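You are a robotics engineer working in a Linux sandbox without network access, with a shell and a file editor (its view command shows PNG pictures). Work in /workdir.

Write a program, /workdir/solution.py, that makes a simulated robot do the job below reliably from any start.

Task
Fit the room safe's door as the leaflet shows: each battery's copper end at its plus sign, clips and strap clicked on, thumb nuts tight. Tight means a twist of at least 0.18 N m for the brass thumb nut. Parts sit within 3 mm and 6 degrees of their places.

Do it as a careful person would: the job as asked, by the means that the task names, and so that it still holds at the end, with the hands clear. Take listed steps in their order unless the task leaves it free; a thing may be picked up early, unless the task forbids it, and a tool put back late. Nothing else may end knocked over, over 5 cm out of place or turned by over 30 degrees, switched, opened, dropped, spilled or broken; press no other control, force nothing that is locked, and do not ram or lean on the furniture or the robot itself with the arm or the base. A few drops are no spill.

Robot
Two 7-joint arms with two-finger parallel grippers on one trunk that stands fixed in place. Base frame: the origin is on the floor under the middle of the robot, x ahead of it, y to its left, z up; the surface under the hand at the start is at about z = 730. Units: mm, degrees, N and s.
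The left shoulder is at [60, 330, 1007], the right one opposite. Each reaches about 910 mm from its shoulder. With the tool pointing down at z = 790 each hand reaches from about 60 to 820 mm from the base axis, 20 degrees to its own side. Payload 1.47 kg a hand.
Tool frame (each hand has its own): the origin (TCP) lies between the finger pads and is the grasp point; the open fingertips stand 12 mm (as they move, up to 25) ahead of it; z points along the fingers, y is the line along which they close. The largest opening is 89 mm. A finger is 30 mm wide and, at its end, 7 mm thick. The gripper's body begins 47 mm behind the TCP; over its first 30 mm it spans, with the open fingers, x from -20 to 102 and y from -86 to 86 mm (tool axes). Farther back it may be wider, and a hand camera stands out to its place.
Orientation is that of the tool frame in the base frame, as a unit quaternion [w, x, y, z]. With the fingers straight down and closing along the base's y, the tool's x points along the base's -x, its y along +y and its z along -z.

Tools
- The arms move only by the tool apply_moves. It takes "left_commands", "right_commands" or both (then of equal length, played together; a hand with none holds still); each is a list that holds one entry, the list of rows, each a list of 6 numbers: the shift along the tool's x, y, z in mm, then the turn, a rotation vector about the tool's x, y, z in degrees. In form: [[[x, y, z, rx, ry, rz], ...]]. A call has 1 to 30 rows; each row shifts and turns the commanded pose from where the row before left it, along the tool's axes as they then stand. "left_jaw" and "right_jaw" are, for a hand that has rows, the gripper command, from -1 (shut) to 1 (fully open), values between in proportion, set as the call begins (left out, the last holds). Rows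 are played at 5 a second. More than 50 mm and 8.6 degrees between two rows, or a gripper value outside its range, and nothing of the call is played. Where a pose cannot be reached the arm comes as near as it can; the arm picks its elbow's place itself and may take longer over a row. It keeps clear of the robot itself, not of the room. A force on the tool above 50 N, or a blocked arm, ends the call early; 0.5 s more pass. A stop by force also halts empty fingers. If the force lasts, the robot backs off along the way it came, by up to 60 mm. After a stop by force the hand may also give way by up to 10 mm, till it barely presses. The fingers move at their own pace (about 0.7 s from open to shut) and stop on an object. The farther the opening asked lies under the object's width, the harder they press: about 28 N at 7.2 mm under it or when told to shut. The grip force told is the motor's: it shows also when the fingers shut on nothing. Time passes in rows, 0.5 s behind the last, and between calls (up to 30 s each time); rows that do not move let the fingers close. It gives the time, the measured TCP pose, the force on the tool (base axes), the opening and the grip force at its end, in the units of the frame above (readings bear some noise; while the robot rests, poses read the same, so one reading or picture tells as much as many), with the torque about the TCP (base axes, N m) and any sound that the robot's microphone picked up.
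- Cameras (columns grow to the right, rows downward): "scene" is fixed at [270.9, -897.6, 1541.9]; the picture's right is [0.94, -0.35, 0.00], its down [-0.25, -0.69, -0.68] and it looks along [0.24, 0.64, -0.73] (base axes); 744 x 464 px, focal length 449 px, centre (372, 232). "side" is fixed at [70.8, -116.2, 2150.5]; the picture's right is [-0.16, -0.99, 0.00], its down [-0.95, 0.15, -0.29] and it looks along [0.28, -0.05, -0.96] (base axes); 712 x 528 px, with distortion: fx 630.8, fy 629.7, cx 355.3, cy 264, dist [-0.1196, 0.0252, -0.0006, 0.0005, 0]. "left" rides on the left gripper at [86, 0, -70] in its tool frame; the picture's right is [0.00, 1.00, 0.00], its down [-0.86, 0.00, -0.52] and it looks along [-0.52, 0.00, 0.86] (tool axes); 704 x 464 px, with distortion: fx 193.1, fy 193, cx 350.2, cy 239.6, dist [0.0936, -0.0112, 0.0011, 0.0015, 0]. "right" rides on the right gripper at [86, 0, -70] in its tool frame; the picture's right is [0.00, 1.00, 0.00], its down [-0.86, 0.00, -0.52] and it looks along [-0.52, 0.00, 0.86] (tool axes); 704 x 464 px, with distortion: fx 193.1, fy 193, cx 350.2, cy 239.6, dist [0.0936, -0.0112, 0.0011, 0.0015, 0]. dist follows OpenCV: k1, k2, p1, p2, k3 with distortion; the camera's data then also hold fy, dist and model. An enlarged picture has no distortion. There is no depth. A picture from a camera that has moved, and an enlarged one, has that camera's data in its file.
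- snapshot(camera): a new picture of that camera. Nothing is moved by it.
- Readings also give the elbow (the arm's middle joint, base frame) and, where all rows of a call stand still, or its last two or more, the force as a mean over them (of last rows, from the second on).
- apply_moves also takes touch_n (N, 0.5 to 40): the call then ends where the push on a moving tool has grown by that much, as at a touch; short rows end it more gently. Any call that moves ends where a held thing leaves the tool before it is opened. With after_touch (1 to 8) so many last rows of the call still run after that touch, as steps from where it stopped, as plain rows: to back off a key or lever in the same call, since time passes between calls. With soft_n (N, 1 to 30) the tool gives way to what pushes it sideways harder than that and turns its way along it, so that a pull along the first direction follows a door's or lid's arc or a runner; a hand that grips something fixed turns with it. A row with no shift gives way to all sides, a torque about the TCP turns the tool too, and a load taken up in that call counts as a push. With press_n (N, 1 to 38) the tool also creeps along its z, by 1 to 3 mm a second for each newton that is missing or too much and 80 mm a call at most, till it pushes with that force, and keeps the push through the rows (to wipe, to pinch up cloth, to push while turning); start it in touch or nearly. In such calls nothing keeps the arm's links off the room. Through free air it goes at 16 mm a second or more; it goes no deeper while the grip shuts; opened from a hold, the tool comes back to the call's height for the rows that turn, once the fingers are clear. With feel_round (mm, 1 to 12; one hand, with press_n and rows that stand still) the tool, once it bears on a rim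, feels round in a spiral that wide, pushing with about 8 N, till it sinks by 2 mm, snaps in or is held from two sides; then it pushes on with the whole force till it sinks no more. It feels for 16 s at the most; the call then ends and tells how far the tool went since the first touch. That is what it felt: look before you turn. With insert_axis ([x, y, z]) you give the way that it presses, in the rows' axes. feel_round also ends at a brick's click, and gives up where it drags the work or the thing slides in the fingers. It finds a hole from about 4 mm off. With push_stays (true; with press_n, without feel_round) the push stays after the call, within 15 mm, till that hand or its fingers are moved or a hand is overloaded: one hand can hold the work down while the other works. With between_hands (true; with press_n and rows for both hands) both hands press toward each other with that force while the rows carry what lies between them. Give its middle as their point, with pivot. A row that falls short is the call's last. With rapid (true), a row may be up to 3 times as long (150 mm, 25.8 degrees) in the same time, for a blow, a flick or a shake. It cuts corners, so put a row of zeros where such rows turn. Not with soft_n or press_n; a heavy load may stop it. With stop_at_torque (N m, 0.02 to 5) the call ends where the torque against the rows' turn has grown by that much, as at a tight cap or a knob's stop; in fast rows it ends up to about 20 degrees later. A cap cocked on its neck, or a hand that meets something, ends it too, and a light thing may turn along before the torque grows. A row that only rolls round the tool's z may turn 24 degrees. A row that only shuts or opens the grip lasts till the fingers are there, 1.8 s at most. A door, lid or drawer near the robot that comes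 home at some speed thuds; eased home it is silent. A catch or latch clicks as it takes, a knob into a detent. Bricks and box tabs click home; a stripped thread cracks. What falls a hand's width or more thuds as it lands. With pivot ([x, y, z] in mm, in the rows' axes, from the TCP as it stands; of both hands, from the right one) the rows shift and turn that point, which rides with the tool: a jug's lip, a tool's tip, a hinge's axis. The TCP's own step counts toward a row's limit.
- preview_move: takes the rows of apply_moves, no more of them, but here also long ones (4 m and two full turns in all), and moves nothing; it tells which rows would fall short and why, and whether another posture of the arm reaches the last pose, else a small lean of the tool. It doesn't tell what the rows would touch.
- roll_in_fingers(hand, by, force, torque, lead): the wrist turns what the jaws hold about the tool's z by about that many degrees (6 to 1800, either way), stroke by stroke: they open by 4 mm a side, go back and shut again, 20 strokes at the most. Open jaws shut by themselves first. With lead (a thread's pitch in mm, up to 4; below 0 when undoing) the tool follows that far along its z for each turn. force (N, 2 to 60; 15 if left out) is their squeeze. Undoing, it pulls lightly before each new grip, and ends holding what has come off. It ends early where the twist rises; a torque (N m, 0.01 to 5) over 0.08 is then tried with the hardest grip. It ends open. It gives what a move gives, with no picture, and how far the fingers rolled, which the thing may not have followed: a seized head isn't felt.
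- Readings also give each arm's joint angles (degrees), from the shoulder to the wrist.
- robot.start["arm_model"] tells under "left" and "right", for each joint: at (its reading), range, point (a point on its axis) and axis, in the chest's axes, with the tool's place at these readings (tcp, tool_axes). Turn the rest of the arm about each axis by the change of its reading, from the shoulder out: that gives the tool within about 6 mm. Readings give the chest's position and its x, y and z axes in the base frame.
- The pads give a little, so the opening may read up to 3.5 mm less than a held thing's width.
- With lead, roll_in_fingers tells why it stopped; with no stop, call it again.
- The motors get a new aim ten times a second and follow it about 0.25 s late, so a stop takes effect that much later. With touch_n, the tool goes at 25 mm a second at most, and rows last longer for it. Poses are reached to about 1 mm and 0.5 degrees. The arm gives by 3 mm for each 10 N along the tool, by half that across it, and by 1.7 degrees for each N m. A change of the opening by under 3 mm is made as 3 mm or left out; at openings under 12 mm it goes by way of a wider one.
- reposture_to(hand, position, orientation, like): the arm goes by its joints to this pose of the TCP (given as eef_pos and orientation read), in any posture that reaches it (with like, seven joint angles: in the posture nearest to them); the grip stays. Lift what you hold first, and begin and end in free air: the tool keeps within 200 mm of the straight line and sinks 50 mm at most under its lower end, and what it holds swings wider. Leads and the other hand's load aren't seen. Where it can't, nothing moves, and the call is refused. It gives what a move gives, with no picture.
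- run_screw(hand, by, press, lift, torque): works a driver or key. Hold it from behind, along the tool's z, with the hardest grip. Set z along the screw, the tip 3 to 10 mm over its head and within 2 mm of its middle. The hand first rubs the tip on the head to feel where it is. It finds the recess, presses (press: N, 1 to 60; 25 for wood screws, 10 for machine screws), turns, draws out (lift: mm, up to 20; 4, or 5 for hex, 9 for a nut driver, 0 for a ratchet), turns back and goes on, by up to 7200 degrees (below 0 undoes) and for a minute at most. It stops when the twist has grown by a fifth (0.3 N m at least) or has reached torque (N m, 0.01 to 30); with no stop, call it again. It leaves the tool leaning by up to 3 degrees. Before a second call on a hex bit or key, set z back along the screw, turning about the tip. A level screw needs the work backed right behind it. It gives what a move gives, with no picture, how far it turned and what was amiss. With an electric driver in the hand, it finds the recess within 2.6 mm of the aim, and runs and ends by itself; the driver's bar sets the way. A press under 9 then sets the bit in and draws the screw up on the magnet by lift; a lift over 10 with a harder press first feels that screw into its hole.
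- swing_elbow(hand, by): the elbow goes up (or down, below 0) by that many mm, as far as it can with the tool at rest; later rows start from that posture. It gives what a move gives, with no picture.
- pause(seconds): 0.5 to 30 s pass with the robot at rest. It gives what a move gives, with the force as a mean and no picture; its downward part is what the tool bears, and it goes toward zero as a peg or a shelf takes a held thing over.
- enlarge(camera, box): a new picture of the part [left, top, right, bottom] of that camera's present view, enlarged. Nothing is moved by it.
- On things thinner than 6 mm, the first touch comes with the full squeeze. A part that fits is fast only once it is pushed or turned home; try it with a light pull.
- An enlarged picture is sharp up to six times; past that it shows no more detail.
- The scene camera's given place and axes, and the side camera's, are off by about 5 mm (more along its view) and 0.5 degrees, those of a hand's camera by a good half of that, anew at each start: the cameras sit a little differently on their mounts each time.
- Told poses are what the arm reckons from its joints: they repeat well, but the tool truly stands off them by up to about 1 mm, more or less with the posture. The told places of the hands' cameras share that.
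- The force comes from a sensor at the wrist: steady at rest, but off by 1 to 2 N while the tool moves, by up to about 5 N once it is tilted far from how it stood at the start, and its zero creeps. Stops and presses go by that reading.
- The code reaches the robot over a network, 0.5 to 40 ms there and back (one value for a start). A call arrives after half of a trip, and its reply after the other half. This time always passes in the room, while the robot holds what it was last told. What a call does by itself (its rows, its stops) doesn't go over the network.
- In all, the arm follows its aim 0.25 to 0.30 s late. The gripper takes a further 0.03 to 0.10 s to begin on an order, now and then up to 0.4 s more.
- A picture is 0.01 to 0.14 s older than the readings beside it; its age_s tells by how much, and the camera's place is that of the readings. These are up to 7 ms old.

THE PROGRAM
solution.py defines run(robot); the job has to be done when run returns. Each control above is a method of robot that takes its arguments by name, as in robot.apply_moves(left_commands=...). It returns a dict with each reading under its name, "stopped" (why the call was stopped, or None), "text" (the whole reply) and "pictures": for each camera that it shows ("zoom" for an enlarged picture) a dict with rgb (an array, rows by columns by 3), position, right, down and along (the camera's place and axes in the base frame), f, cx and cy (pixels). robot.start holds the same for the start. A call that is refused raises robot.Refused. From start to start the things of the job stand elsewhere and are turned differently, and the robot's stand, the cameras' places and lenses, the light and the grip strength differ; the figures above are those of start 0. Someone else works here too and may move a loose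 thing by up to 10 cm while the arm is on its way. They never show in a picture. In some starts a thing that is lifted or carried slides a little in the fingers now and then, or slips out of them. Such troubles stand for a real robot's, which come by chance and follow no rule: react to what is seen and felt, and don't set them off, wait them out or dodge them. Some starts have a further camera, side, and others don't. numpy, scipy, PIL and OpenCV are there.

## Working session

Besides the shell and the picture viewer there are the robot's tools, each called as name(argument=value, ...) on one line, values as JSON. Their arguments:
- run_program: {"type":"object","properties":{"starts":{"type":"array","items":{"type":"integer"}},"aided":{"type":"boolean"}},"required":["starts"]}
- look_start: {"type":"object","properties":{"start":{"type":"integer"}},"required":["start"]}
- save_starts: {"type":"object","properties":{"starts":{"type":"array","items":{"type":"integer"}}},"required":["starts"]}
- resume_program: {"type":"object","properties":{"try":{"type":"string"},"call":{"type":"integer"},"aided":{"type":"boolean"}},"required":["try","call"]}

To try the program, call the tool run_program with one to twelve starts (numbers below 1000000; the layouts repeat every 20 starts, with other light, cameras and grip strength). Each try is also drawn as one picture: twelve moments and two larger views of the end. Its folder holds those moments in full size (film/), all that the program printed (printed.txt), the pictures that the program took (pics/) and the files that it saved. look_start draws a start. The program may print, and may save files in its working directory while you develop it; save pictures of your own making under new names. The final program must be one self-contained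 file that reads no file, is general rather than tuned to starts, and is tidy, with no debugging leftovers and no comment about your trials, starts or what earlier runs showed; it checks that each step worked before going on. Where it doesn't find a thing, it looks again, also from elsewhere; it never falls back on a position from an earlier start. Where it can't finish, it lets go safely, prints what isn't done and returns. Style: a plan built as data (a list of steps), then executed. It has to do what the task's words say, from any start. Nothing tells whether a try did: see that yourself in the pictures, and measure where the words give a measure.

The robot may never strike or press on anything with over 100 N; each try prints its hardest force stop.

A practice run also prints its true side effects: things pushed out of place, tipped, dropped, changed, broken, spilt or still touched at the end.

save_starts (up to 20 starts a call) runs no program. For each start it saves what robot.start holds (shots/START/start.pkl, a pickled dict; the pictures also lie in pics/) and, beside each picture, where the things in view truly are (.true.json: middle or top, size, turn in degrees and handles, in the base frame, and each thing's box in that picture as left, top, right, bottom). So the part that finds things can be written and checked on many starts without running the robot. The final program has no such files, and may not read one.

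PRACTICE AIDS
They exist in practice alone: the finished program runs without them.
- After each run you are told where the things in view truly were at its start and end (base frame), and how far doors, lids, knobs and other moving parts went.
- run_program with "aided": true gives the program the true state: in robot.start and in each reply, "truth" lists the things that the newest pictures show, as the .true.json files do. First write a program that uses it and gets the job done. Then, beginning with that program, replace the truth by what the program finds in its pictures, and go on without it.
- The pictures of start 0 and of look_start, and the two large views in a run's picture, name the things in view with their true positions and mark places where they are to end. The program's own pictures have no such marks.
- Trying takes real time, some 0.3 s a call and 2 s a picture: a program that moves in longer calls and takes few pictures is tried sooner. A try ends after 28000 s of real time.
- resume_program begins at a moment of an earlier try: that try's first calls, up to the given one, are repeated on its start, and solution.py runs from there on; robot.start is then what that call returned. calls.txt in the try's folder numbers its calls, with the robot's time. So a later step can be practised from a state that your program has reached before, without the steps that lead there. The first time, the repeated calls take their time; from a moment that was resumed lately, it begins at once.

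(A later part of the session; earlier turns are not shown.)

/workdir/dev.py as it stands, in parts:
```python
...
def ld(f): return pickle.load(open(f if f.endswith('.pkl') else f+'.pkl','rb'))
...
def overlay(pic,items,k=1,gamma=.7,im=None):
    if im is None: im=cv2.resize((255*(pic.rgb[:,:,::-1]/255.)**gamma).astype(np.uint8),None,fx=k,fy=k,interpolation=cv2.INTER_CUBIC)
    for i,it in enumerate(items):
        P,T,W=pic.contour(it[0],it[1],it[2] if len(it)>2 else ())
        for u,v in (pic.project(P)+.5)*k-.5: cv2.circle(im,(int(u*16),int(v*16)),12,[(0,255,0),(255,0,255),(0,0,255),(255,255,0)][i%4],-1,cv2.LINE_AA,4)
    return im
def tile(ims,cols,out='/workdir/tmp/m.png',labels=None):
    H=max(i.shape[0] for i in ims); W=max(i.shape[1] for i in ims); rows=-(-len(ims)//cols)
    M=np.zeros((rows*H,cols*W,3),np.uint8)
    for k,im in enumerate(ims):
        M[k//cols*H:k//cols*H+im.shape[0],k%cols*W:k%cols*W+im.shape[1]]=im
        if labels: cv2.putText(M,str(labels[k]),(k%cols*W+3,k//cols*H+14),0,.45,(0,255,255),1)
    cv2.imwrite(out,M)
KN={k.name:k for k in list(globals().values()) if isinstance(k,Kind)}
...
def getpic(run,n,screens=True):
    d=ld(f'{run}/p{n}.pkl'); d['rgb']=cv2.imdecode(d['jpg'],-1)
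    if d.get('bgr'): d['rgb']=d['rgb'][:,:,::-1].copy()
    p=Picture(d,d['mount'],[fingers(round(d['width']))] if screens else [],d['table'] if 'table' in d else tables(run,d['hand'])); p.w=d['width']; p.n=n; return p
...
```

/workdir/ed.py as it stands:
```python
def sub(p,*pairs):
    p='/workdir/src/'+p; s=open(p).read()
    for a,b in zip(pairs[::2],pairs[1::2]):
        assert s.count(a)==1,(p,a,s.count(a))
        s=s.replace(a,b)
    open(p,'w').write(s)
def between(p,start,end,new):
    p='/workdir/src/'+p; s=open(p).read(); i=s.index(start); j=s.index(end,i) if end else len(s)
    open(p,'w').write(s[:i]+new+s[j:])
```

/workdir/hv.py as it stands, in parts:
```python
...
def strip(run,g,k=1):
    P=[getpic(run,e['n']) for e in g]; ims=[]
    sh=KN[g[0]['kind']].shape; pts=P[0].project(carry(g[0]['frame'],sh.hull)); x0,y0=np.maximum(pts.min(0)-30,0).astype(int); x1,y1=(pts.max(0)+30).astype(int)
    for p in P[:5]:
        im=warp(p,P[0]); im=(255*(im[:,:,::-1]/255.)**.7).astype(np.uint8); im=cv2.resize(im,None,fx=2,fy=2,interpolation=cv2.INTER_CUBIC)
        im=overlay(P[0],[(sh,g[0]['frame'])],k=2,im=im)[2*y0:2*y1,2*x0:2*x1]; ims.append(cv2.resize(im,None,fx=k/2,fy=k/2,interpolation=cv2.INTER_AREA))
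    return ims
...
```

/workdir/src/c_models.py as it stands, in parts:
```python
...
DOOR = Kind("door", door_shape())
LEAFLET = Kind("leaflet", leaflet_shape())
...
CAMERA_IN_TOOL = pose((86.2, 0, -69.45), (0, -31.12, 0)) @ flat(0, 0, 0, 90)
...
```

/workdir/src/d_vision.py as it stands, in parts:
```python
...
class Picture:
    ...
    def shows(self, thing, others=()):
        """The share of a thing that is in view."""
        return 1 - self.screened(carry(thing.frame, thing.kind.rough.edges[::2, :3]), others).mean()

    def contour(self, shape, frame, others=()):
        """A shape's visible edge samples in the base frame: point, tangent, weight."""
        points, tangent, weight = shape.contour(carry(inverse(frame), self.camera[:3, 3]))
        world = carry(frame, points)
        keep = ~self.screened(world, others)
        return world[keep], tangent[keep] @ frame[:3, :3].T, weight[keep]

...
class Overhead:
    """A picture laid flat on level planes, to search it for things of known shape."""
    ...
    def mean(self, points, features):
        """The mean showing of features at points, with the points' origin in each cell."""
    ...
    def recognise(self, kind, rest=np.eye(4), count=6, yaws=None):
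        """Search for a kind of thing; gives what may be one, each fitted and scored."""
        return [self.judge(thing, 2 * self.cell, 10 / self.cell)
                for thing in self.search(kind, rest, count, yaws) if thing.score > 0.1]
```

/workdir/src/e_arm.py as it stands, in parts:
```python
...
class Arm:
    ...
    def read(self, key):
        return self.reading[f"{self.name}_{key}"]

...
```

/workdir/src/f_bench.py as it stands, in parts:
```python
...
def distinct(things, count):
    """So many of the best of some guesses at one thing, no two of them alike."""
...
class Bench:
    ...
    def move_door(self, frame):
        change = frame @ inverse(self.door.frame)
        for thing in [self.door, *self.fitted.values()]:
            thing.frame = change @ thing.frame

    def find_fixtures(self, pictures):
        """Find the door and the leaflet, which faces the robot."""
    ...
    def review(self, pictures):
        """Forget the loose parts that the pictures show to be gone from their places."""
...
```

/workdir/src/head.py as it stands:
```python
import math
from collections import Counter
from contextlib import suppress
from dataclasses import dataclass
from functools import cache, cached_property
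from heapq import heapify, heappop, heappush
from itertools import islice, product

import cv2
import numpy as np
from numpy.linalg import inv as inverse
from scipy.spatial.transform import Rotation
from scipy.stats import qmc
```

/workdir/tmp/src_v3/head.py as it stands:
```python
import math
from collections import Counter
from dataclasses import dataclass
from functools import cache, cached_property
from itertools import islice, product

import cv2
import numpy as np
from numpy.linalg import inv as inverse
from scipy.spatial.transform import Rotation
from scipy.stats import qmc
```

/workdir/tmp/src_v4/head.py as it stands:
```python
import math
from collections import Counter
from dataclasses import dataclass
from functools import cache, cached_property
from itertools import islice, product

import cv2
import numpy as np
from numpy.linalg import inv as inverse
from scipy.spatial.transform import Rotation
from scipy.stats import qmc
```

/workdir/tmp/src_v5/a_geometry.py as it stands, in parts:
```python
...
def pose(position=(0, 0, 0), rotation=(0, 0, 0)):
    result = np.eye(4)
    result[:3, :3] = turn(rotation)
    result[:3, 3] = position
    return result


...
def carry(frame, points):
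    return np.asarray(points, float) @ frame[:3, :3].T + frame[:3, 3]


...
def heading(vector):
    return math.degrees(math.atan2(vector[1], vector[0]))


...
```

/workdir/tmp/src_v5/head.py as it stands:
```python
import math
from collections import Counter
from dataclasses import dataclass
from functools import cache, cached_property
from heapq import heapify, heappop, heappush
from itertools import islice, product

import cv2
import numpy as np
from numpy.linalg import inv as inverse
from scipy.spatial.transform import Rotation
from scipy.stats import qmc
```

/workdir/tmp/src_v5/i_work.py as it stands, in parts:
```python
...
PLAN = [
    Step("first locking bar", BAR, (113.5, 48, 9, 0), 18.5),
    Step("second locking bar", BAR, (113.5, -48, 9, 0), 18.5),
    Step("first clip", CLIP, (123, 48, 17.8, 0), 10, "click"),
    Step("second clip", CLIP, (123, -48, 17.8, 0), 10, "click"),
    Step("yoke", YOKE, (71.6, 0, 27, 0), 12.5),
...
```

View /workdir/runs/019_start6/film.png

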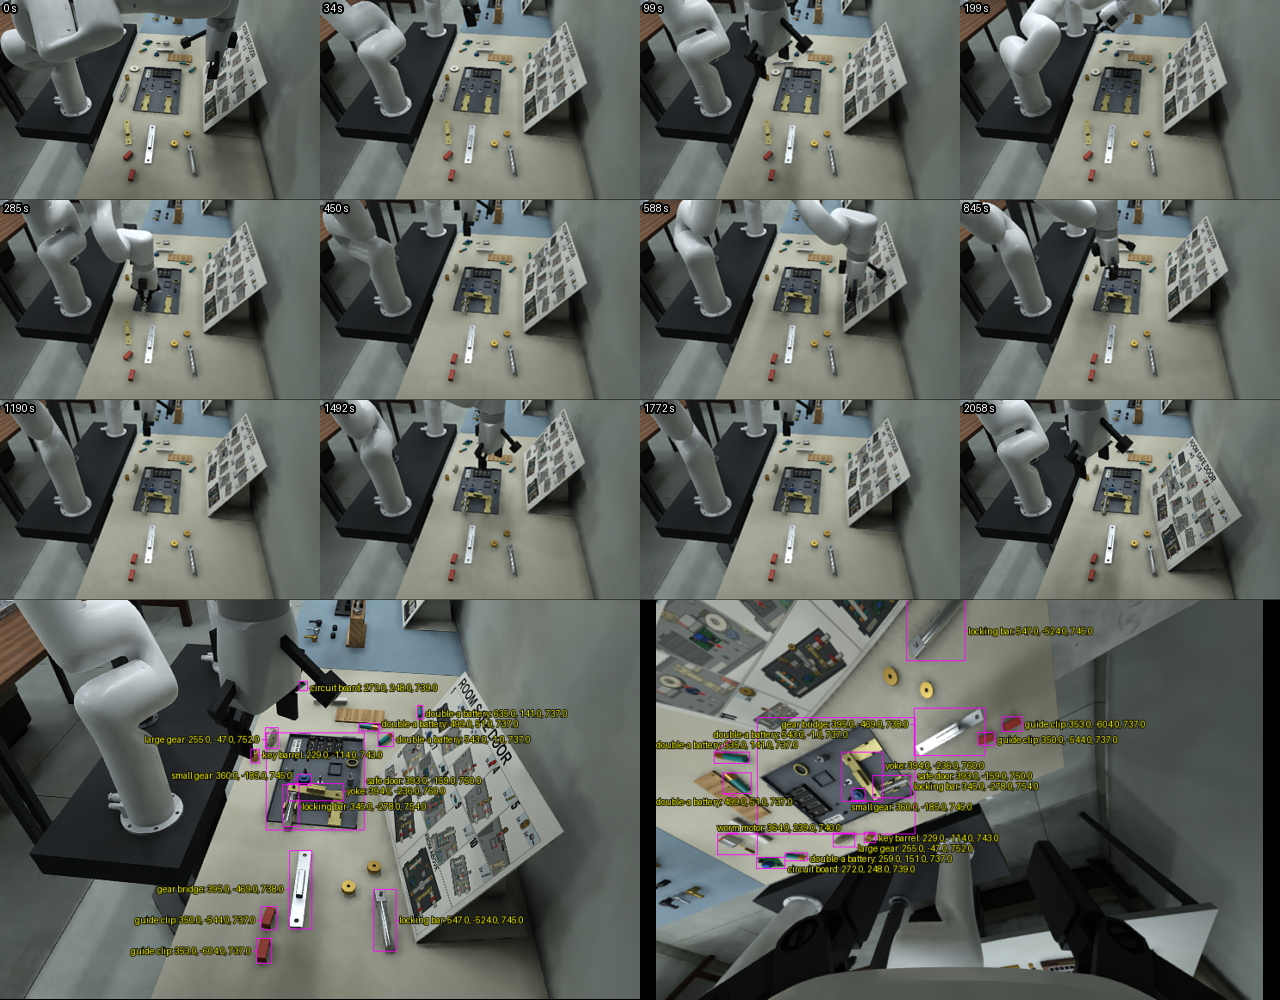

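```bash
cd /workdir && cat > t.py <<'E'
from dev import *
Bs=ld('tmp/benches.pkl')
for i in range(20):
    d=dict(Bs[i]); D,L=d['door'],d['leaflet']; print(i,D[:2,3].round(),L[:2,3].round(),(L[:2,3]-D[:2,3]).round(),round(heading(L[:3,0])),end=' | ' if i%2==0 else '\n')
ims=[]
for n in range(69,76):
    p=getpic('runs/019_start6',n); o=Overhead(p,4); r=o.recognise(LEAFLET,count=3,yaws=(-40,40))
    print(n,[(t.frame[:2,3].round(),round(heading(t.frame[:3,0])),round(t.score,2),round(p.shows(t),2),len(p.contour(LEAFLET.shape,t.frame)[0])) for t in r])
    if r: t=max(r,key=lambda t:t.score); ims.append(cv2.resize(overlay(p,[t.solid]),None,fx=.55,fy=.55))
tile(ims,4)
E
OMP_NUM_THREADS=1 python t.py; cat t3.py | head -30
```

```text
0 [ 601. -195.] [ 744. -178.] [143.  17.] -1 | 1 [ 431. -166.] [ 650. -217.] [219. -51.] -2
2 [ 466. -224.] [ 702. -217.] [236.   7.] 0 | 3 [ 444. -264.] [ 647. -268.] [203.  -4.] 2
4 [ 479. -230.] [ 703. -213.] [224.  16.] 0 | 5 [ 439. -277.] [ 698. -253.] [259.  24.] 0
6 [ 391. -165.] [ 593. -190.] [202. -26.] -1 | 7 [ 438. -294.] [ 574. -323.] [136. -29.] -4
8 [ 396. -334.] [ 610. -261.] [213.  73.] 0 | 9 [ 486. -178.] [ 694. -174.] [209.   4.] -4
10 [ 516. -253.] [ 704. -243.] [188.  10.] 1 | 11 [ 350. -363.] [ 596. -316.] [246.  47.] 3
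12 [ 466. -241.] [ 700. -264.] [234. -23.] 0 | 13 [ 500. -245.] [ 701. -215.] [201.  30.] 0
14 [ 464. -273.] [ 643. -245.] [179.  28.] 4 | 15 [ 449. -265.] [ 702. -264.] [253.   0.] 0
16 [ 460. -221.] [ 651. -264.] [191. -43.] 0 | 17 [ 517. -314.] [ 701. -258.] [184.  56.] 0
18 [ 492. -165.] [ 702. -164.] [210.   1.] 0 | 19 [ 379. -296.] [ 593. -370.] [214. -75.] -1
69 [(array([150., 247.]), 0, np.float64(0.41), np.float64(0.63), 19), (array([150., 270.]), 0, np.float64(0.66), np.float64(0.63), 19), (array([150., 226.]), 0, np.float64(0.45), np.float64(0.64), 19)]
70 [(array([487., -63.]), 10, np.float64(0.13), np.float64(0.55), 110), (array([592., -47.]), 32, np.float64(0.14), np.float64(0.59), 248), (array([479., -55.]), 7, np.float64(0.16), np.float64(0.56), 121)]
71 [(array([ 303., -222.]), 9, np.float64(0.0), np.float64(0.46), 0), (array([ 295., -206.]), 0, np.float64(0.0), np.float64(0.47), 0), (array([ 291., -186.]), -8, np.float64(0.0), np.float64(0.49), 35)]
72 [(array([158., -33.]), 0, np.float64(0.0), np.float64(0.7), 15), (array([158., -53.]), 0, np.float64(0.0), np.float64(0.67), 15), (array([158., -73.]), 0, np.float64(0.0), np.float64(0.63), 15)]
73 [(array([ 291., -145.]), 0, np.float64(0.0), np.float64(0.64), 11), (array([ 306., -147.]), -3, np.float64(0.39), np.float64(0.63), 24), (array([ 303., -183.]), 13, np.float64(0.2), np.float64(0.67), 286)]
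74 [(array([ 593., -192.]), 0, np.float64(0.59), np.float64(0.44), 194), (array([ 575., -401.]), -11, 0.15, np.float64(0.8), 356), (array([ 590., -359.]), -19, 0.16, np.float64(0.75), 333)]
75 [(array([ 351., -524.]), -10, np.float32(0.06), np.float64(0.72), 318), (array([ 377., -916.]), 0, np.float64(0.16), np.float64(0.46), 201), (array([ 358., -494.]), -11, np.float64(0.1), np.float64(0.68), 302)]
from dev import *
import time,truth
WANT=Counter({BAR:2,CLIP:2,YOKE:1,BARREL:1,MOTOR:1,SMALL_GEAR:1,LARGE_GEAR:1,BOARD:1,BATTERY:4,STRAP:1,BRIDGE:1,NUT:2})
NAME={'guide clip':'clip','worm motor':'motor','double-a battery':'battery'}
OLD=(0,5,7,11,13,14,15,17)
def survey_pics(i):
    if i in OLD:
        FM=ld('tmp/fing.pkl')[1]; N=CAMERA_IN_TOOL; n=OLD.index(i)
        D=ld(f'runs/008_start{i}/data.pkl'); M={h:inverse(N)@inverse(FM[2*n+k])@N for k,h in enumerate(('right','left'))}
        S=[d for k,d in D.items() if k[0]=='s']; return [Picture(d,M[d['hand']],[fingers(round(d['width']))],np.median([table_colour(e['rgb']) for e in S if e['hand']==d['hand']],axis=0)) for d in S]
    return [getpic(f'runs/013_start{i}',n) for n in range(1,7)]
if __name__=='__main__':
  Bs=ld('tmp/benches.pkl')
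  for i in map(int,sys.argv[1:]) if sys.argv[1:] else range(20):
    P=survey_pics(i)
    t=time.time(); B=Bench(WANT); B.find_fixtures(P); t1=time.time(); B.find_parts(P)
    err=[]
    for tr in truth.things(i):
        c=[th for th in B.loose if th.kind.name==NAME.get(tr['name'],tr['name'])]
        if c:
            th=min(c,key=lambda th:np.hypot(*(th.frame[:2,3]-tr['centre'][:2]))); err.append(np.hypot(*(th.frame[:2,3]-tr['centre'][:2])))
            if th.kind.period>90 and abs(wrap(turn_of(th.frame)[2]-tr['yaw'],th.kind.period))>3: print('yaw',tr['name'],turn_of(th.frame),tr['yaw'])
    print(i,'%.1f %.1f'%(t1-t,time.time()-t1),'door %.2f leaf %.2f rack %.2f'%(B.door.score,B.leaflet.score,B.rack.score if B.rack else 0),[k.name for k in B.lacking()],'err',np.sort(err)[-3:],'low',[(t.kind.name,round(t.score,2)) for t in sorted(B.loose,key=lambda t:t.score)[:3]],flush=True)
    Bs[i]=[(t.kind.name,t.frame) for t in B.fixtures()+B.loose]
```

View /workdir/tmp/m.png

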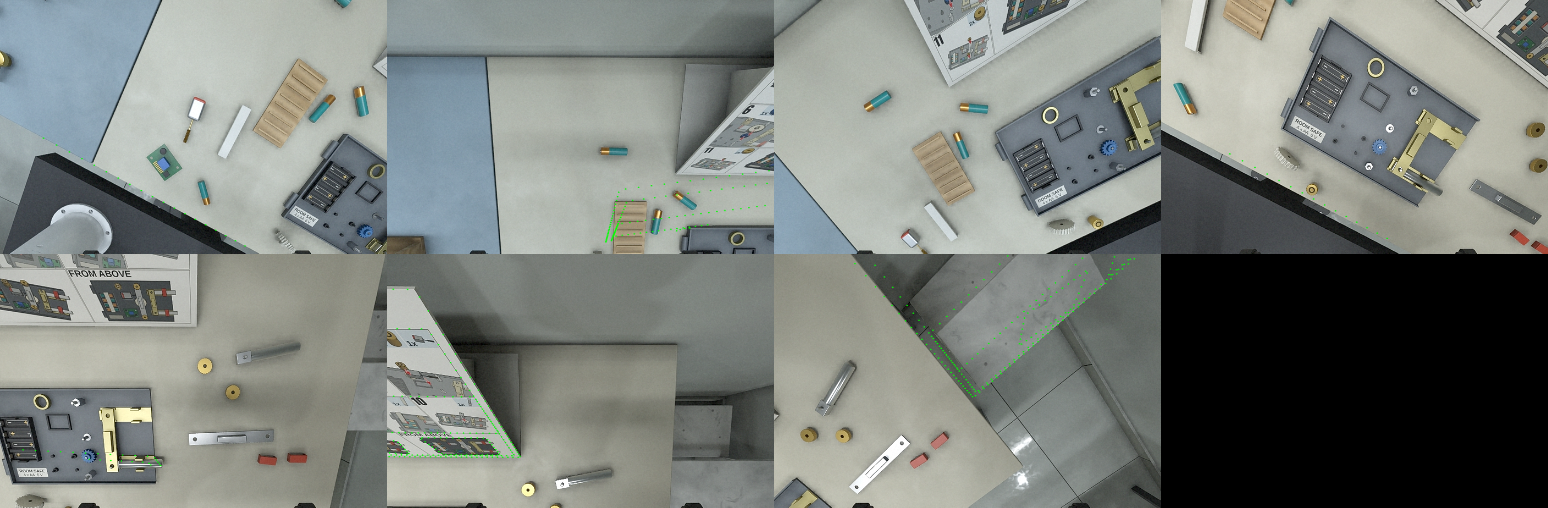

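```bash
cd /workdir && python - <<'E'
import ed
ed.between('f_bench.py',"    def find_fixtures(self, pictures):","    def review(",'''    def find_fixtures(self, pictures):
        """Find the door, and the leaflet that faces the robot from behind it."""
        overheads = [Overhead(picture, 4) for picture in pictures]
        for door in distinct([thing for overhead in overheads for thing in overhead.recognise(DOOR, count=2)], 1):
            if door.score > 0.4:
                self.door = self.door or door
                self.move_door(door.frame)
        leaflets = [thing for overhead in overheads for thing in overhead.recognise(LEAFLET, count=3, yaws=(-40, 40))
                    if self.door and thing.frame[0, 3] > self.door.frame[0, 3]
                    and len(overhead.picture.contour(*thing.solid)[0]) > 150]
        for leaflet in distinct(leaflets, 1):
            if leaflet.score > (0.9 * self.leaflet.score if self.leaflet else 0.4):
                self.leaflet = leaflet

''')
E
cat > dn.py <<'E'
import sys,re,glob
# down statistics by step
import numpy as np,collections
S=collections.defaultdict(list)
for r in sys.argv[1:]:
  for d in sorted(glob.glob(f'runs/{r}_start*')):
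    L=[re.sub(r'\s*\[p\d+\]','',l.rstrip()).strip() for l in open(d+'/printed.txt')]; raw=open(d+'/printed.txt').read().split('\n'); step=''
    for i,l in enumerate(L):
        if l.startswith('STEP'): step=' '.join(l.split()[1:-1]).replace('first ','').replace('second ',''); step=re.sub(r' \d','',step)
        if l.startswith('down'):
            v=[float(x) for x in re.findall(r'-?\d+\.?\d*',l)][:3]; nx=L[i+1]
            S[step].append(v)
            if nx.startswith('felt'): print(d[5:],step,v,nx[:26],re.findall(r'touch: (\[[^]]*\])',nx),'|',raw[i-3][:42],raw[i-2][:40],raw[i-1])
for k,v in S.items(): v=np.array(v); print(k,len(v),'z med %.1f'%np.median(v[:,2]),np.sort(v[:,2]).round(1)[[0,1,-4,-3,-2,-1]])
E
python dn.py 015 017 018 019
```

```text
015_start0 motor [0.15, 0.52, 1.92] felt [ 0.75  1.32 -1.18] [ ['[0.2, 0.8, -2.9]'] |   [p50]  load 0.66 0.66 [0.05 0.03 0.08] [   door 0.73 [-0.34  0.14  0.35] [ 0.   -   line 1.2
015_start11 battery strap [0.5, -0.15, 2.33] felt [-3.4   1.95  2.43] [ ['[-3.4, 2.3, 0.3]'] |   [p87]  load 0.75 0.77 [0.   0.13 0.06] [   door 0.77 [-0.21 -0.42 -0.51] [ 0.11     line 1.64
015_start13 motor [0.72, 0.19, 2.46] felt [0.72 0.99 1.76] [-1. ['[0.3, 1.1, -0.4]'] |   [p50]  load 0.69 0.71 [ 0.1  -0.09  0.     door 0.67 [-0.05  0.11 -0.13] [-0.05 -   line 0.52
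015_start13 battery [-0.27, -0.0, 2.0] felt [0.23 0.1  1.9 ] [-4. ['[0.5, 0.3, -0.1]'] |   [p80]  load 0.78 0.84 [-0.15  0.57  1.83   door 0.79 [-0.46  0.12  0.76] [-0.05 -   line 1.2
015_start13 battery strap [0.59, 1.18, 12.38] felt [-1.21 -0.42  4.48] [ ['[-2.2, -0.6, -2.5]'] |   [p94]  load 0.78 0.85 [-0.05  0.23  0.82   door 0.8 [ 0.35  0.2  -0.32] [-0.02 -0   line 1.84
015_start7 locking bar [-0.29, -0.78, 2.78] felt [ 4.31 -3.48 -0.62] [ ['[3.6, -3.1, -3.0]'] |   [p23]  load 0.59 0.59 [-0.02 -0.    0.02   door 0.77 [ 0.2  -0.05 -0.05] [-0.01     line 0.82
017_start14 locking bar [0.09, 0.06, 8.6] felt [-0.91 -1.34  0.5 ] [ ['[-0.9, -1.3, -7.8]'] |   [p15]  load 0.63 0.63 0.68 0 [0. 0. 0.]    door 0.83 [ 0.29 -0.28 -0.25] [-0.03 -   line 0.99
017_start14 locking bar [0.11, -0.34, 8.13] felt [-2.29  0.26  0.73] [ ['[-2.7, 0.9, -0.4]'] |   [p20]  load 0.58 0.6 0.59 0 [0. 0. 0.] [   door 0.8 [-0.67  0.26 -0.22] [-0.03 -0   line 0.54
017_start15 locking bar [0.1, -0.1, 9.71] felt [ 0.7  -0.9   2.21] [ ['[-0.4, -0.2, -6.8]'] |   [p20]  load 0.68 0.7 0.79 0 [ 0. -0.  0.   door 0.79 [ 0.23  0.16 -0.48] [-0.06     line 0.83
017_start15 locking bar [0.63, 0.35, 10.04] felt [ 0.33 -0.95  2.04] [ ['[-0.8, -1.1, -7.5]'] |   [p25]  load 0.64 0.64 0.68 0 [ 0. -0.  0   door 0.79 [0.43 0.54 0.05] [-0.05  0.0   line 0.73
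017_start15 motor [-0.74, -0.27, 6.82] felt [0.06 1.83 2.02] [0.5 ['[-0.3, 1.3, 0.2]'] |   [p50]  load 0.62 0.63 0.71 0 [-0.  0. -0   door 0.78 [-0.3  -0.43 -0.82] [ 0.02 -   line 0.57
017_start8 yoke [0.52, -0.63, 12.96] felt [ 1.42 -2.03  6.66] [ ['[0.8, -1.5, -5.7]'] |   [p41]  load 0.85 0.85 0.85 0 [-0.  0.  0   door 0.84 [ 0.05  0.22 -0.02] [ 0.02     line 0.52
017_start8 yoke [0.79, -0.11, 13.29] felt [ 0.79 -1.51  6.89] [ ['[-0.1, -1.2, -5.6]'] |   [p51]  load 0.82 0.82 0.82 0 [0. 0. 0.]    door 0.84 [-0.16 -0.11 -0.18] [ 0.02     line 0.56
017_start8 yoke [0.88, -0.07, 9.6] felt [-1.42 -1.67 -0.6 ] [ ['[-2.7, -1.5, -9.6]'] |   [p53]  load 0.55 0.66 0.81 0 [ 0. -0.  0   door 0.84 [-0.31  0.1  -0.09] [ 0.02     line 0.71
017_start8 battery strap [0.12, -0.04, 6.57] felt [ 0.02 -2.04  0.07] [ ['[-0.4, -2.0, 0.3]'] |   [p109]  load 0.76 0.83 0.85 0 [-0.  0.     door 0.78 [0.33 0.21 0.35] [-0.04 -0.0   line 0.48
017_start9 battery strap [0.28, -0.57, 7.61] felt [-1.82 -0.07 -0.59] [ ['[-2.2, 0.4, -8.2]'] |   [p85]  load 0.72 0.72 0.73 0 [0. 0. 0.]    door 0.73 [-0.09 -0.07 -0.04] [0.1  0.   line 1.22
019_start10 locking bar [0.01, -0.13, 7.46] felt [-5.99 -2.53 -0.04] [ ['[-6.2, -2.0, 0.1]'] |   [p25]  load 0.43 0.44 0.52 0 [ 0. -0.  0   door 0.76 [0.34 0.03 0.14] [0.07 0.08    line 1.27
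019_start10 yoke [-0.09, -1.06, 12.16] felt [ 0.31 -0.86 -0.94] [ ['[-0.6, 0.1, -13.3]'] |   [p46]  load 0.8 0.82 0.83 0 [0. 0. 0.] [   door 0.79 [-0.27 -0.24 -0.27] [-0.04     line 0.75
019_start7 locking bar [-0.21, -1.06, 8.41] felt [-0.31  2.74  1.71] [ ['[-0.4, 2.9, -5.4]'] |   [p15]  load 0.41 0.41 0.53 0 [0. 0. 0.]    door 0.77 [-0.56 -0.39 -0.28] [0.01 0.   line 0.74
locking bar 34 z med 0.7 [-2.3 -0.4  8.4  8.6  9.7 10. ]
clip 28 z med 1.5 [0.6 0.8 1.8 2.4 2.7 2.9]
yoke 17 z med 0.8 [-0.3  0.   9.6 12.2 13.  13.3]
key barrel 16 z med 0.4 [-3.7 -0.1  0.9  1.1  1.1  1.8]
motor 14 z med 0.4 [-0.   0.   1.3  1.9  2.5  6.8]
small gear 15 z med 0.5 [-0.3  0.1  0.7  0.8  1.2  1.2]
large gear 12 z med -0.1 [-0.7 -0.6  0.   0.2  0.7  1.1]
circuit board 12 z med 0.1 [-0.4 -0.2  0.3  0.3  0.5  0.6]
battery 48 z med 0.1 [-0.7 -0.6  1.8  1.9  2.   2.2]
battery strap 17 z med 1.3 [-0.2  0.3  2.3  6.6  7.6 12.4]
gear bridge 15 z med 0.8 [0.2 0.2 1.  1.1 1.1 1.4]
thumb nut 27 z med 0.4 [-0.4 -0.4  1.   1.1  1.1  1.2]
```

```bash
cd /workdir && sed 's/\[p[0-9]*\]//g' runs/017_start8/printed.txt | grep -v '^\s*$' | awk '/STEP first locking/,/STEP key/' | grep -E 'STEP|seated|down|felt|held|load|direct|yoke:' | cut -c1-130 | head -60
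```

```text
STEP first locking bar 8.8
 direct right 18 0 14 0.2 [ 493.34 -258.21  739.1 ] 0.0
    held 0.72 moved [ 0.17 -0.35 -0.28] [0.   0.03 0.04]
first locking bar: the right arm didn't get there (stopped in row 5 (right hand): the held thing left the tool; the commanded pose
STEP first locking bar 70.0
 direct right 18 0 14 0.6 [ 493.34 -258.21  739.1 ] 0.0
    held 0.51 moved [ 0.    0.2  -0.09] [-0.    0.01 -0.26]
    load 0.51 0.53 0.59 0 [-0. -0.  0.] [-0.  0. -0.] 17.9
    load 0.4 0.45 0.64 0 [-0. -0.  0.] [-0.  0. -0.] 17.9
  down [0.29 0.19 0.93] [-0.1, -0.1, -1.4] 
  seated 0.56 [0.26 0.07 0.32] [-0.19  0.09 -0.26]
STEP second locking bar 108.7
 direct right 18 0 14 1.3 [ 517.16 -351.6   738.27] 0.0
    held 0.78 moved [ 0.03 -0.04 -0.06] [-0.    0.05  0.16]
    load 0.71 0.71 0.76 0 [-0. -0.  0.] [-0.  0. -0.] 17.9
    load 0.65 0.66 0.64 0 [0. 0. 0.] [-0.  0. -0.] 17.9
  down [-0.61  0.33  0.2 ] [0.1, -0.1, -1.7] 
  seated 0.6 [-0.28  0.28  0.05] [ 0.09  0.23 -0.27]
STEP first clip 127.2
 direct right 33.6 0 14 0.2 [ 501.59 -256.42  747.13] 0.0
    held 0.85 moved [ 0.15  0.35 -0.13] [0.   0.03 0.06]
    load 0.84 0.85 0.85 0 [-0. -0.  0.] [ 0.  0. -0.] 33.6
    load 0.84 0.84 0.85 0 [ 0. -0.  0.] [-0. -0.  0.] 33.6
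  down [-0.24  0.34  1.08] [0.3, 0.1, 1.1] 
  seated 0.83 [-0.34  0.06  0.12] [-0.21 -0.67  0.02]
STEP second clip 151.8
 direct right 33.6 0 14 2.0 [ 526.45 -349.12  747.32] 0.0
    held 0.85 moved [-0.08  0.12 -0.08] [0.   0.03 0.2 ]
    load 0.86 0.87 0.89 0 [0. 0. 0.] [ 0.  0. -0.] 33.6
    load 0.82 0.83 0.85 0 [ 0. -0.  0.] [-0.  0.  0.] 33.6
  down [0.85 0.2  1.71] [-0.1, -0.1, 0.8] 
  seated 0.83 [-0.4  -0.01  0.19] [-0.04 -0.51 -0.06]
STEP yoke 177.0
 direct right 14 0 14 3.1 [ 464.43 -315.86  756.29] 8.537736462515939e-07
    held 0.84 moved [-0.16 -0.53 -0.2 ] [-0.16 -0.03  0.04]
    load 0.85 0.85 0.85 0 [-0. -0.  0.] [-0.  0. -0.] 14.0
    load 0.85 0.85 0.85 0 [-0.  0.  0.] [ 0.  0. -0.] 14.0
  down [ 0.52 -0.63 12.96] [-0.1, -0.1, 0.9] 
  felt [ 1.42 -2.03  6.66] [0.4, 0.0, 1.2] ['time: 191.7', 'the right tool went since the first touch: [0.8, -1.5, -5.7]', 'stoppe
    load 0.53 0.66 0.83 2 [-0.07  0.68  0.56] [3.76 0.23 0.05] 14.0
yoke: the yoke has slid in the fingers
STEP yoke 194.6
    load 0.86 0.87 0.87 0 [ 0.  0. -0.] [-0.  0. -0.] 14.0
yoke: the right arm didn't get there (stopped in row 11 (right hand): the held thing left the tool; the commanded pose is now the 
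STEP yoke 200.1
 direct right 14 0 14 2.9 [ 464.57 -314.99  756.19] 0.0
    held 0.84 moved [-0.33 -0.2  -0.32] [-0.2  -0.02  0.07]
    load 0.81 0.81 0.81 0 [0. 0. 0.] [ 0. -0. -0.] 14.0
    load 0.82 0.82 0.82 0 [0. 0. 0.] [0. 0. 0.] 14.0
  down [ 0.79 -0.11 13.29] [0.6, 0.1, 0.5] 
  felt [ 0.79 -1.51  6.89] [0.4, -0.3, 1.0] ['time: 239.3', 'the right tool went since the first touch: [-0.1, -1.2, -5.6]', 'stop
    load 0.54 0.65 0.82 0 [ 0. -0.  0.] [-0. -0. -0.] 14.0
    load 0.55 0.66 0.81 0 [ 0. -0.  0.] [-0. -0.  0.] 14.0
  down [ 0.88 -0.07  9.6 ] [0.6, -0.3, 1.1] 
  felt [-1.42 -1.67 -0.6 ] [0.5, 0.0, 1.9] ['time: 250.6', 'the right tool went since the first touch: [-2.7, -1.5, -9.6]', 'stopp
  seated 0.87 [-2.11 -1.54  0.32] [ 0.2  -0.32  0.89]
STEP key barrel 252.8
```

```bash
cd /workdir && cat > t13.py <<'E'
from dev import *
import re
rows=[]
for d in sorted(glob.glob('runs/01[5789]_start*')):
    L=ld(d+'/log.pkl'); held=None
    for i,e in enumerate(L):
        if e['tag']=='held': held=e
        if e['tag']=='seated' and held and held['kind']==e['kind'] and L[i-1]['tag']=='door' and L[i-2]['tag']=='door' and L[i-3]['tag']=='load':
            def tool(e):
                p=ld(f"{d}/p{e['n']}.pkl"); T=pose(p['position']); T[:3,:3]=np.c_[p['right'],p['down'],p['along']]; return T@inverse(CAMERA_IN_TOOL),p
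            T,p=tool(e); kind=KN[e['kind']]; D=L[i-1]['frame']; D0=L[i-2]['frame']
            loc=inverse(D)@e['frame']; s=min((s for s in PLAN if s.kind is kind),key=lambda s:np.linalg.norm(loc[:2,3]-s.seat[:2]))
            off=e['frame'][:3,3]-carry(D,s.seat[:3]); o=T[:3,:3].T@off
            rows.append((d[5:],kind.name,p['hand'],o[0],o[1],off[2],carry(D0,s.seat[:3])[2]-s.seat[2]-730,held['frame'][2,3]-730,*(T[:3,:3].T@(carry(D,s.seat[:3])-carry(D0,s.seat[:3])))))
            held=None
A=np.array([r[3:] for r in rows]); K=np.array([r[1] for r in rows]); R=np.array([r[0] for r in rows])
print('kind n  mean(ox oy oz doorz heldz)  std')
for k in dict.fromkeys(K): m=K==k; print(k.ljust(14),m.sum(),A[m,:5].mean(0),A[m,:5].std(0))
for k in dict.fromkeys(R): m=(R==k)&np.isin(K,['locking bar','yoke','gear bridge','strap','circuit board']); print(k.ljust(14),m.sum(),A[m,:5].mean(0),A[m,0])
m=np.isin(K,['locking bar','yoke','gear bridge','circuit board'])&(abs(A[:,4])<2)
print(np.corrcoef(A[m,0],A[m,3]-A[m,4])[0,1],np.polyfit(A[m,3]-A[m,4],A[m,0],1)); print(A[:,5:].mean(0),A[:,5:].std(0))
E
OMP_NUM_THREADS=1 python t13.py
```

```text
kind n  mean(ox oy oz doorz heldz)  std
locking bar    34 [ 0.12  0.11  0.13 -0.86 -0.18] [0.53 0.32 0.4  0.41 0.28]
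clip           28 [ 0.44  0.01  0.37 -0.8  -0.24] [0.31 0.07 0.31 0.37 0.24]
yoke           15 [ 0.33  0.33  0.57 -1.1  -0.21] [0.59 0.63 0.62 0.43 0.43]
key barrel     15 [ 0.    0.05  0.51 -0.68 -0.01] [0.15 0.12 0.15 0.53 0.28]
motor          14 [-0.04 -0.18  0.21 -0.84 -0.2 ] [0.4  0.34 0.41 0.51 0.33]
small gear     15 [ 0.04  0.04  0.07 -0.79 -0.03] [0.18 0.19 0.12 0.39 0.16]
large gear     12 [ 0.33  0.07  0.18 -0.77 -0.06] [0.21 0.17 0.16 0.43 0.23]
circuit board  12 [ 0.05  0.04  0.13 -0.8  -0.48] [0.39 0.32 0.11 0.34 0.25]
battery        48 [ 0.14  0.05 -0.07 -0.65  1.23] [0.33 0.39 0.29 0.57 2.38]
strap          15 [ 0.02 -0.03  0.81 -0.8  -0.06] [0.34 0.06 0.36 0.65 0.26]
gear bridge    15 [ 0.54  0.16  0.91 -0.96 -0.09] [0.57 0.45 0.32 0.51 0.43]
thumb nut      27 [ 0.24 -0.    0.52 -0.78  0.3 ] [0.14 0.11 0.21 0.51 1.14]
015_start0     6 [ 0.37  0.04  0.61 -0.84 -0.18] [ 1.25  0.25 -0.23 -0.04  0.39  0.59]
015_start11    6 [ 0.2   0.19  0.64 -0.85  0.02] [-0.79  0.94  0.08 -0.26  0.07  1.16]
015_start13    6 [-0.01 -0.07  0.53 -0.74 -0.04] [ 0.47 -0.04 -0.46  0.5   0.15 -0.71]
015_start7     6 [-0.09  0.42  0.43 -0.82 -0.39] [-0.02  0.33 -0.34  0.23 -0.81  0.1 ]
017_start1     4 [ 0.04  0.35  0.43 -0.63 -0.12] [ 0.22 -0.12  0.44 -0.36]
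017_start14    6 [ 0.18  0.1   0.5  -1.28 -0.39] [ 0.28 -0.6   0.96 -0.51  0.13  0.84]
017_start15    6 [-0.07 -0.1   0.39 -1.56 -0.34] [-0.51  0.16 -0.41  0.39 -0.   -0.04]
017_start2     6 [ 0.33  0.14  0.4  -1.59 -0.48] [ 0.43 -0.77  0.16  0.67  0.4   1.07]
017_start4     6 [ 0.29  0.14  0.43 -0.93 -0.27] [ 0.03 -0.17  1.1  -0.36  0.17  0.97]
017_start5     6 [ 0.04  0.21  0.29 -0.34 -0.09] [-0.04  0.28 -0.36 -0.08 -0.01  0.47]
017_start8     6 [ 0.37  0.22  0.39 -0.69 -0.07] [ 0.26 -0.28  1.49 -0.12  0.05  0.8 ]
017_start9     6 [ 0.29 -0.11  0.34 -0.76 -0.07] [ 0.27 -0.02  0.51  0.6  -0.76  1.11]
018_start0     2 [ 0.14 -0.06  0.8  -0.59  0.01] [0.15 0.14]
018_start1     2 [ 0.41  0.2   0.44 -1.05 -0.19] [-0.09  0.91]
018_start2     4 [-0.16  0.01  0.47 -1.25 -0.57] [-0.85 -0.46  0.61  0.06]
018_start3     2 [ 0.96  0.33  0.86 -0.11  0.61] [0.87 1.05]
019_start10    3 [ 0.57  0.57  0.18 -0.52  0.19] [-0.17  1.19  0.68]
019_start4     2 [ 0.24  0.16  0.82 -1.3  -0.76] [0.3  0.17]
019_start5     1 [ 0.13  0.57  0.54 -0.28  0.08] [0.13]
019_start6     2 [ 0.36 -0.08 -0.77 -1.01 -0.22] [-0.01  0.73]
019_start7     2 [ 0.64 -0.12  0.31 -0.63 -0.29] [1.16 0.12]
019_start9     1 [-0.36 -0.7   1.08 -0.67  0.28] [-0.36]
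-0.05272684046046904 [-0.07  0.18]
[-0.08  0.02 -0.08] [0.44 0.48 0.22]
```

```bash
cd /workdir && ls && wc -l src/*
```

```text
build.py
dev.py
dimfit.py
dn.py
doorfit.py
ed.py
hv.py
lib0.py
lib1.py
mont.py
partfit.py
pics
redoor.py
refit.py
rep.py
rep2.sh
runs
s1.py
s2.py
s3.py
s4.py
s5.py
shots
solution.py
src
start0
t.py
t10.py
t11.py
t12.py
t13.py
t2.py
t3.py
t4.py
t5.py
t6.py
t7.py
t8.py
t8b.py
t9.py
tmp
truth.py
x_collect.py
x_dev.py
x_drop.py
x_survey.py
x_tmp.py
x_tumble.py
   166 src/a_geometry.py
   186 src/b_shapes.py
   266 src/c_models.py
   395 src/d_vision.py
   211 src/e_arm.py
   197 src/f_bench.py
   282 src/g_holds.py
   182 src/h_look.py
    14 src/head.py
   326 src/i_work.py
  2225 total
```

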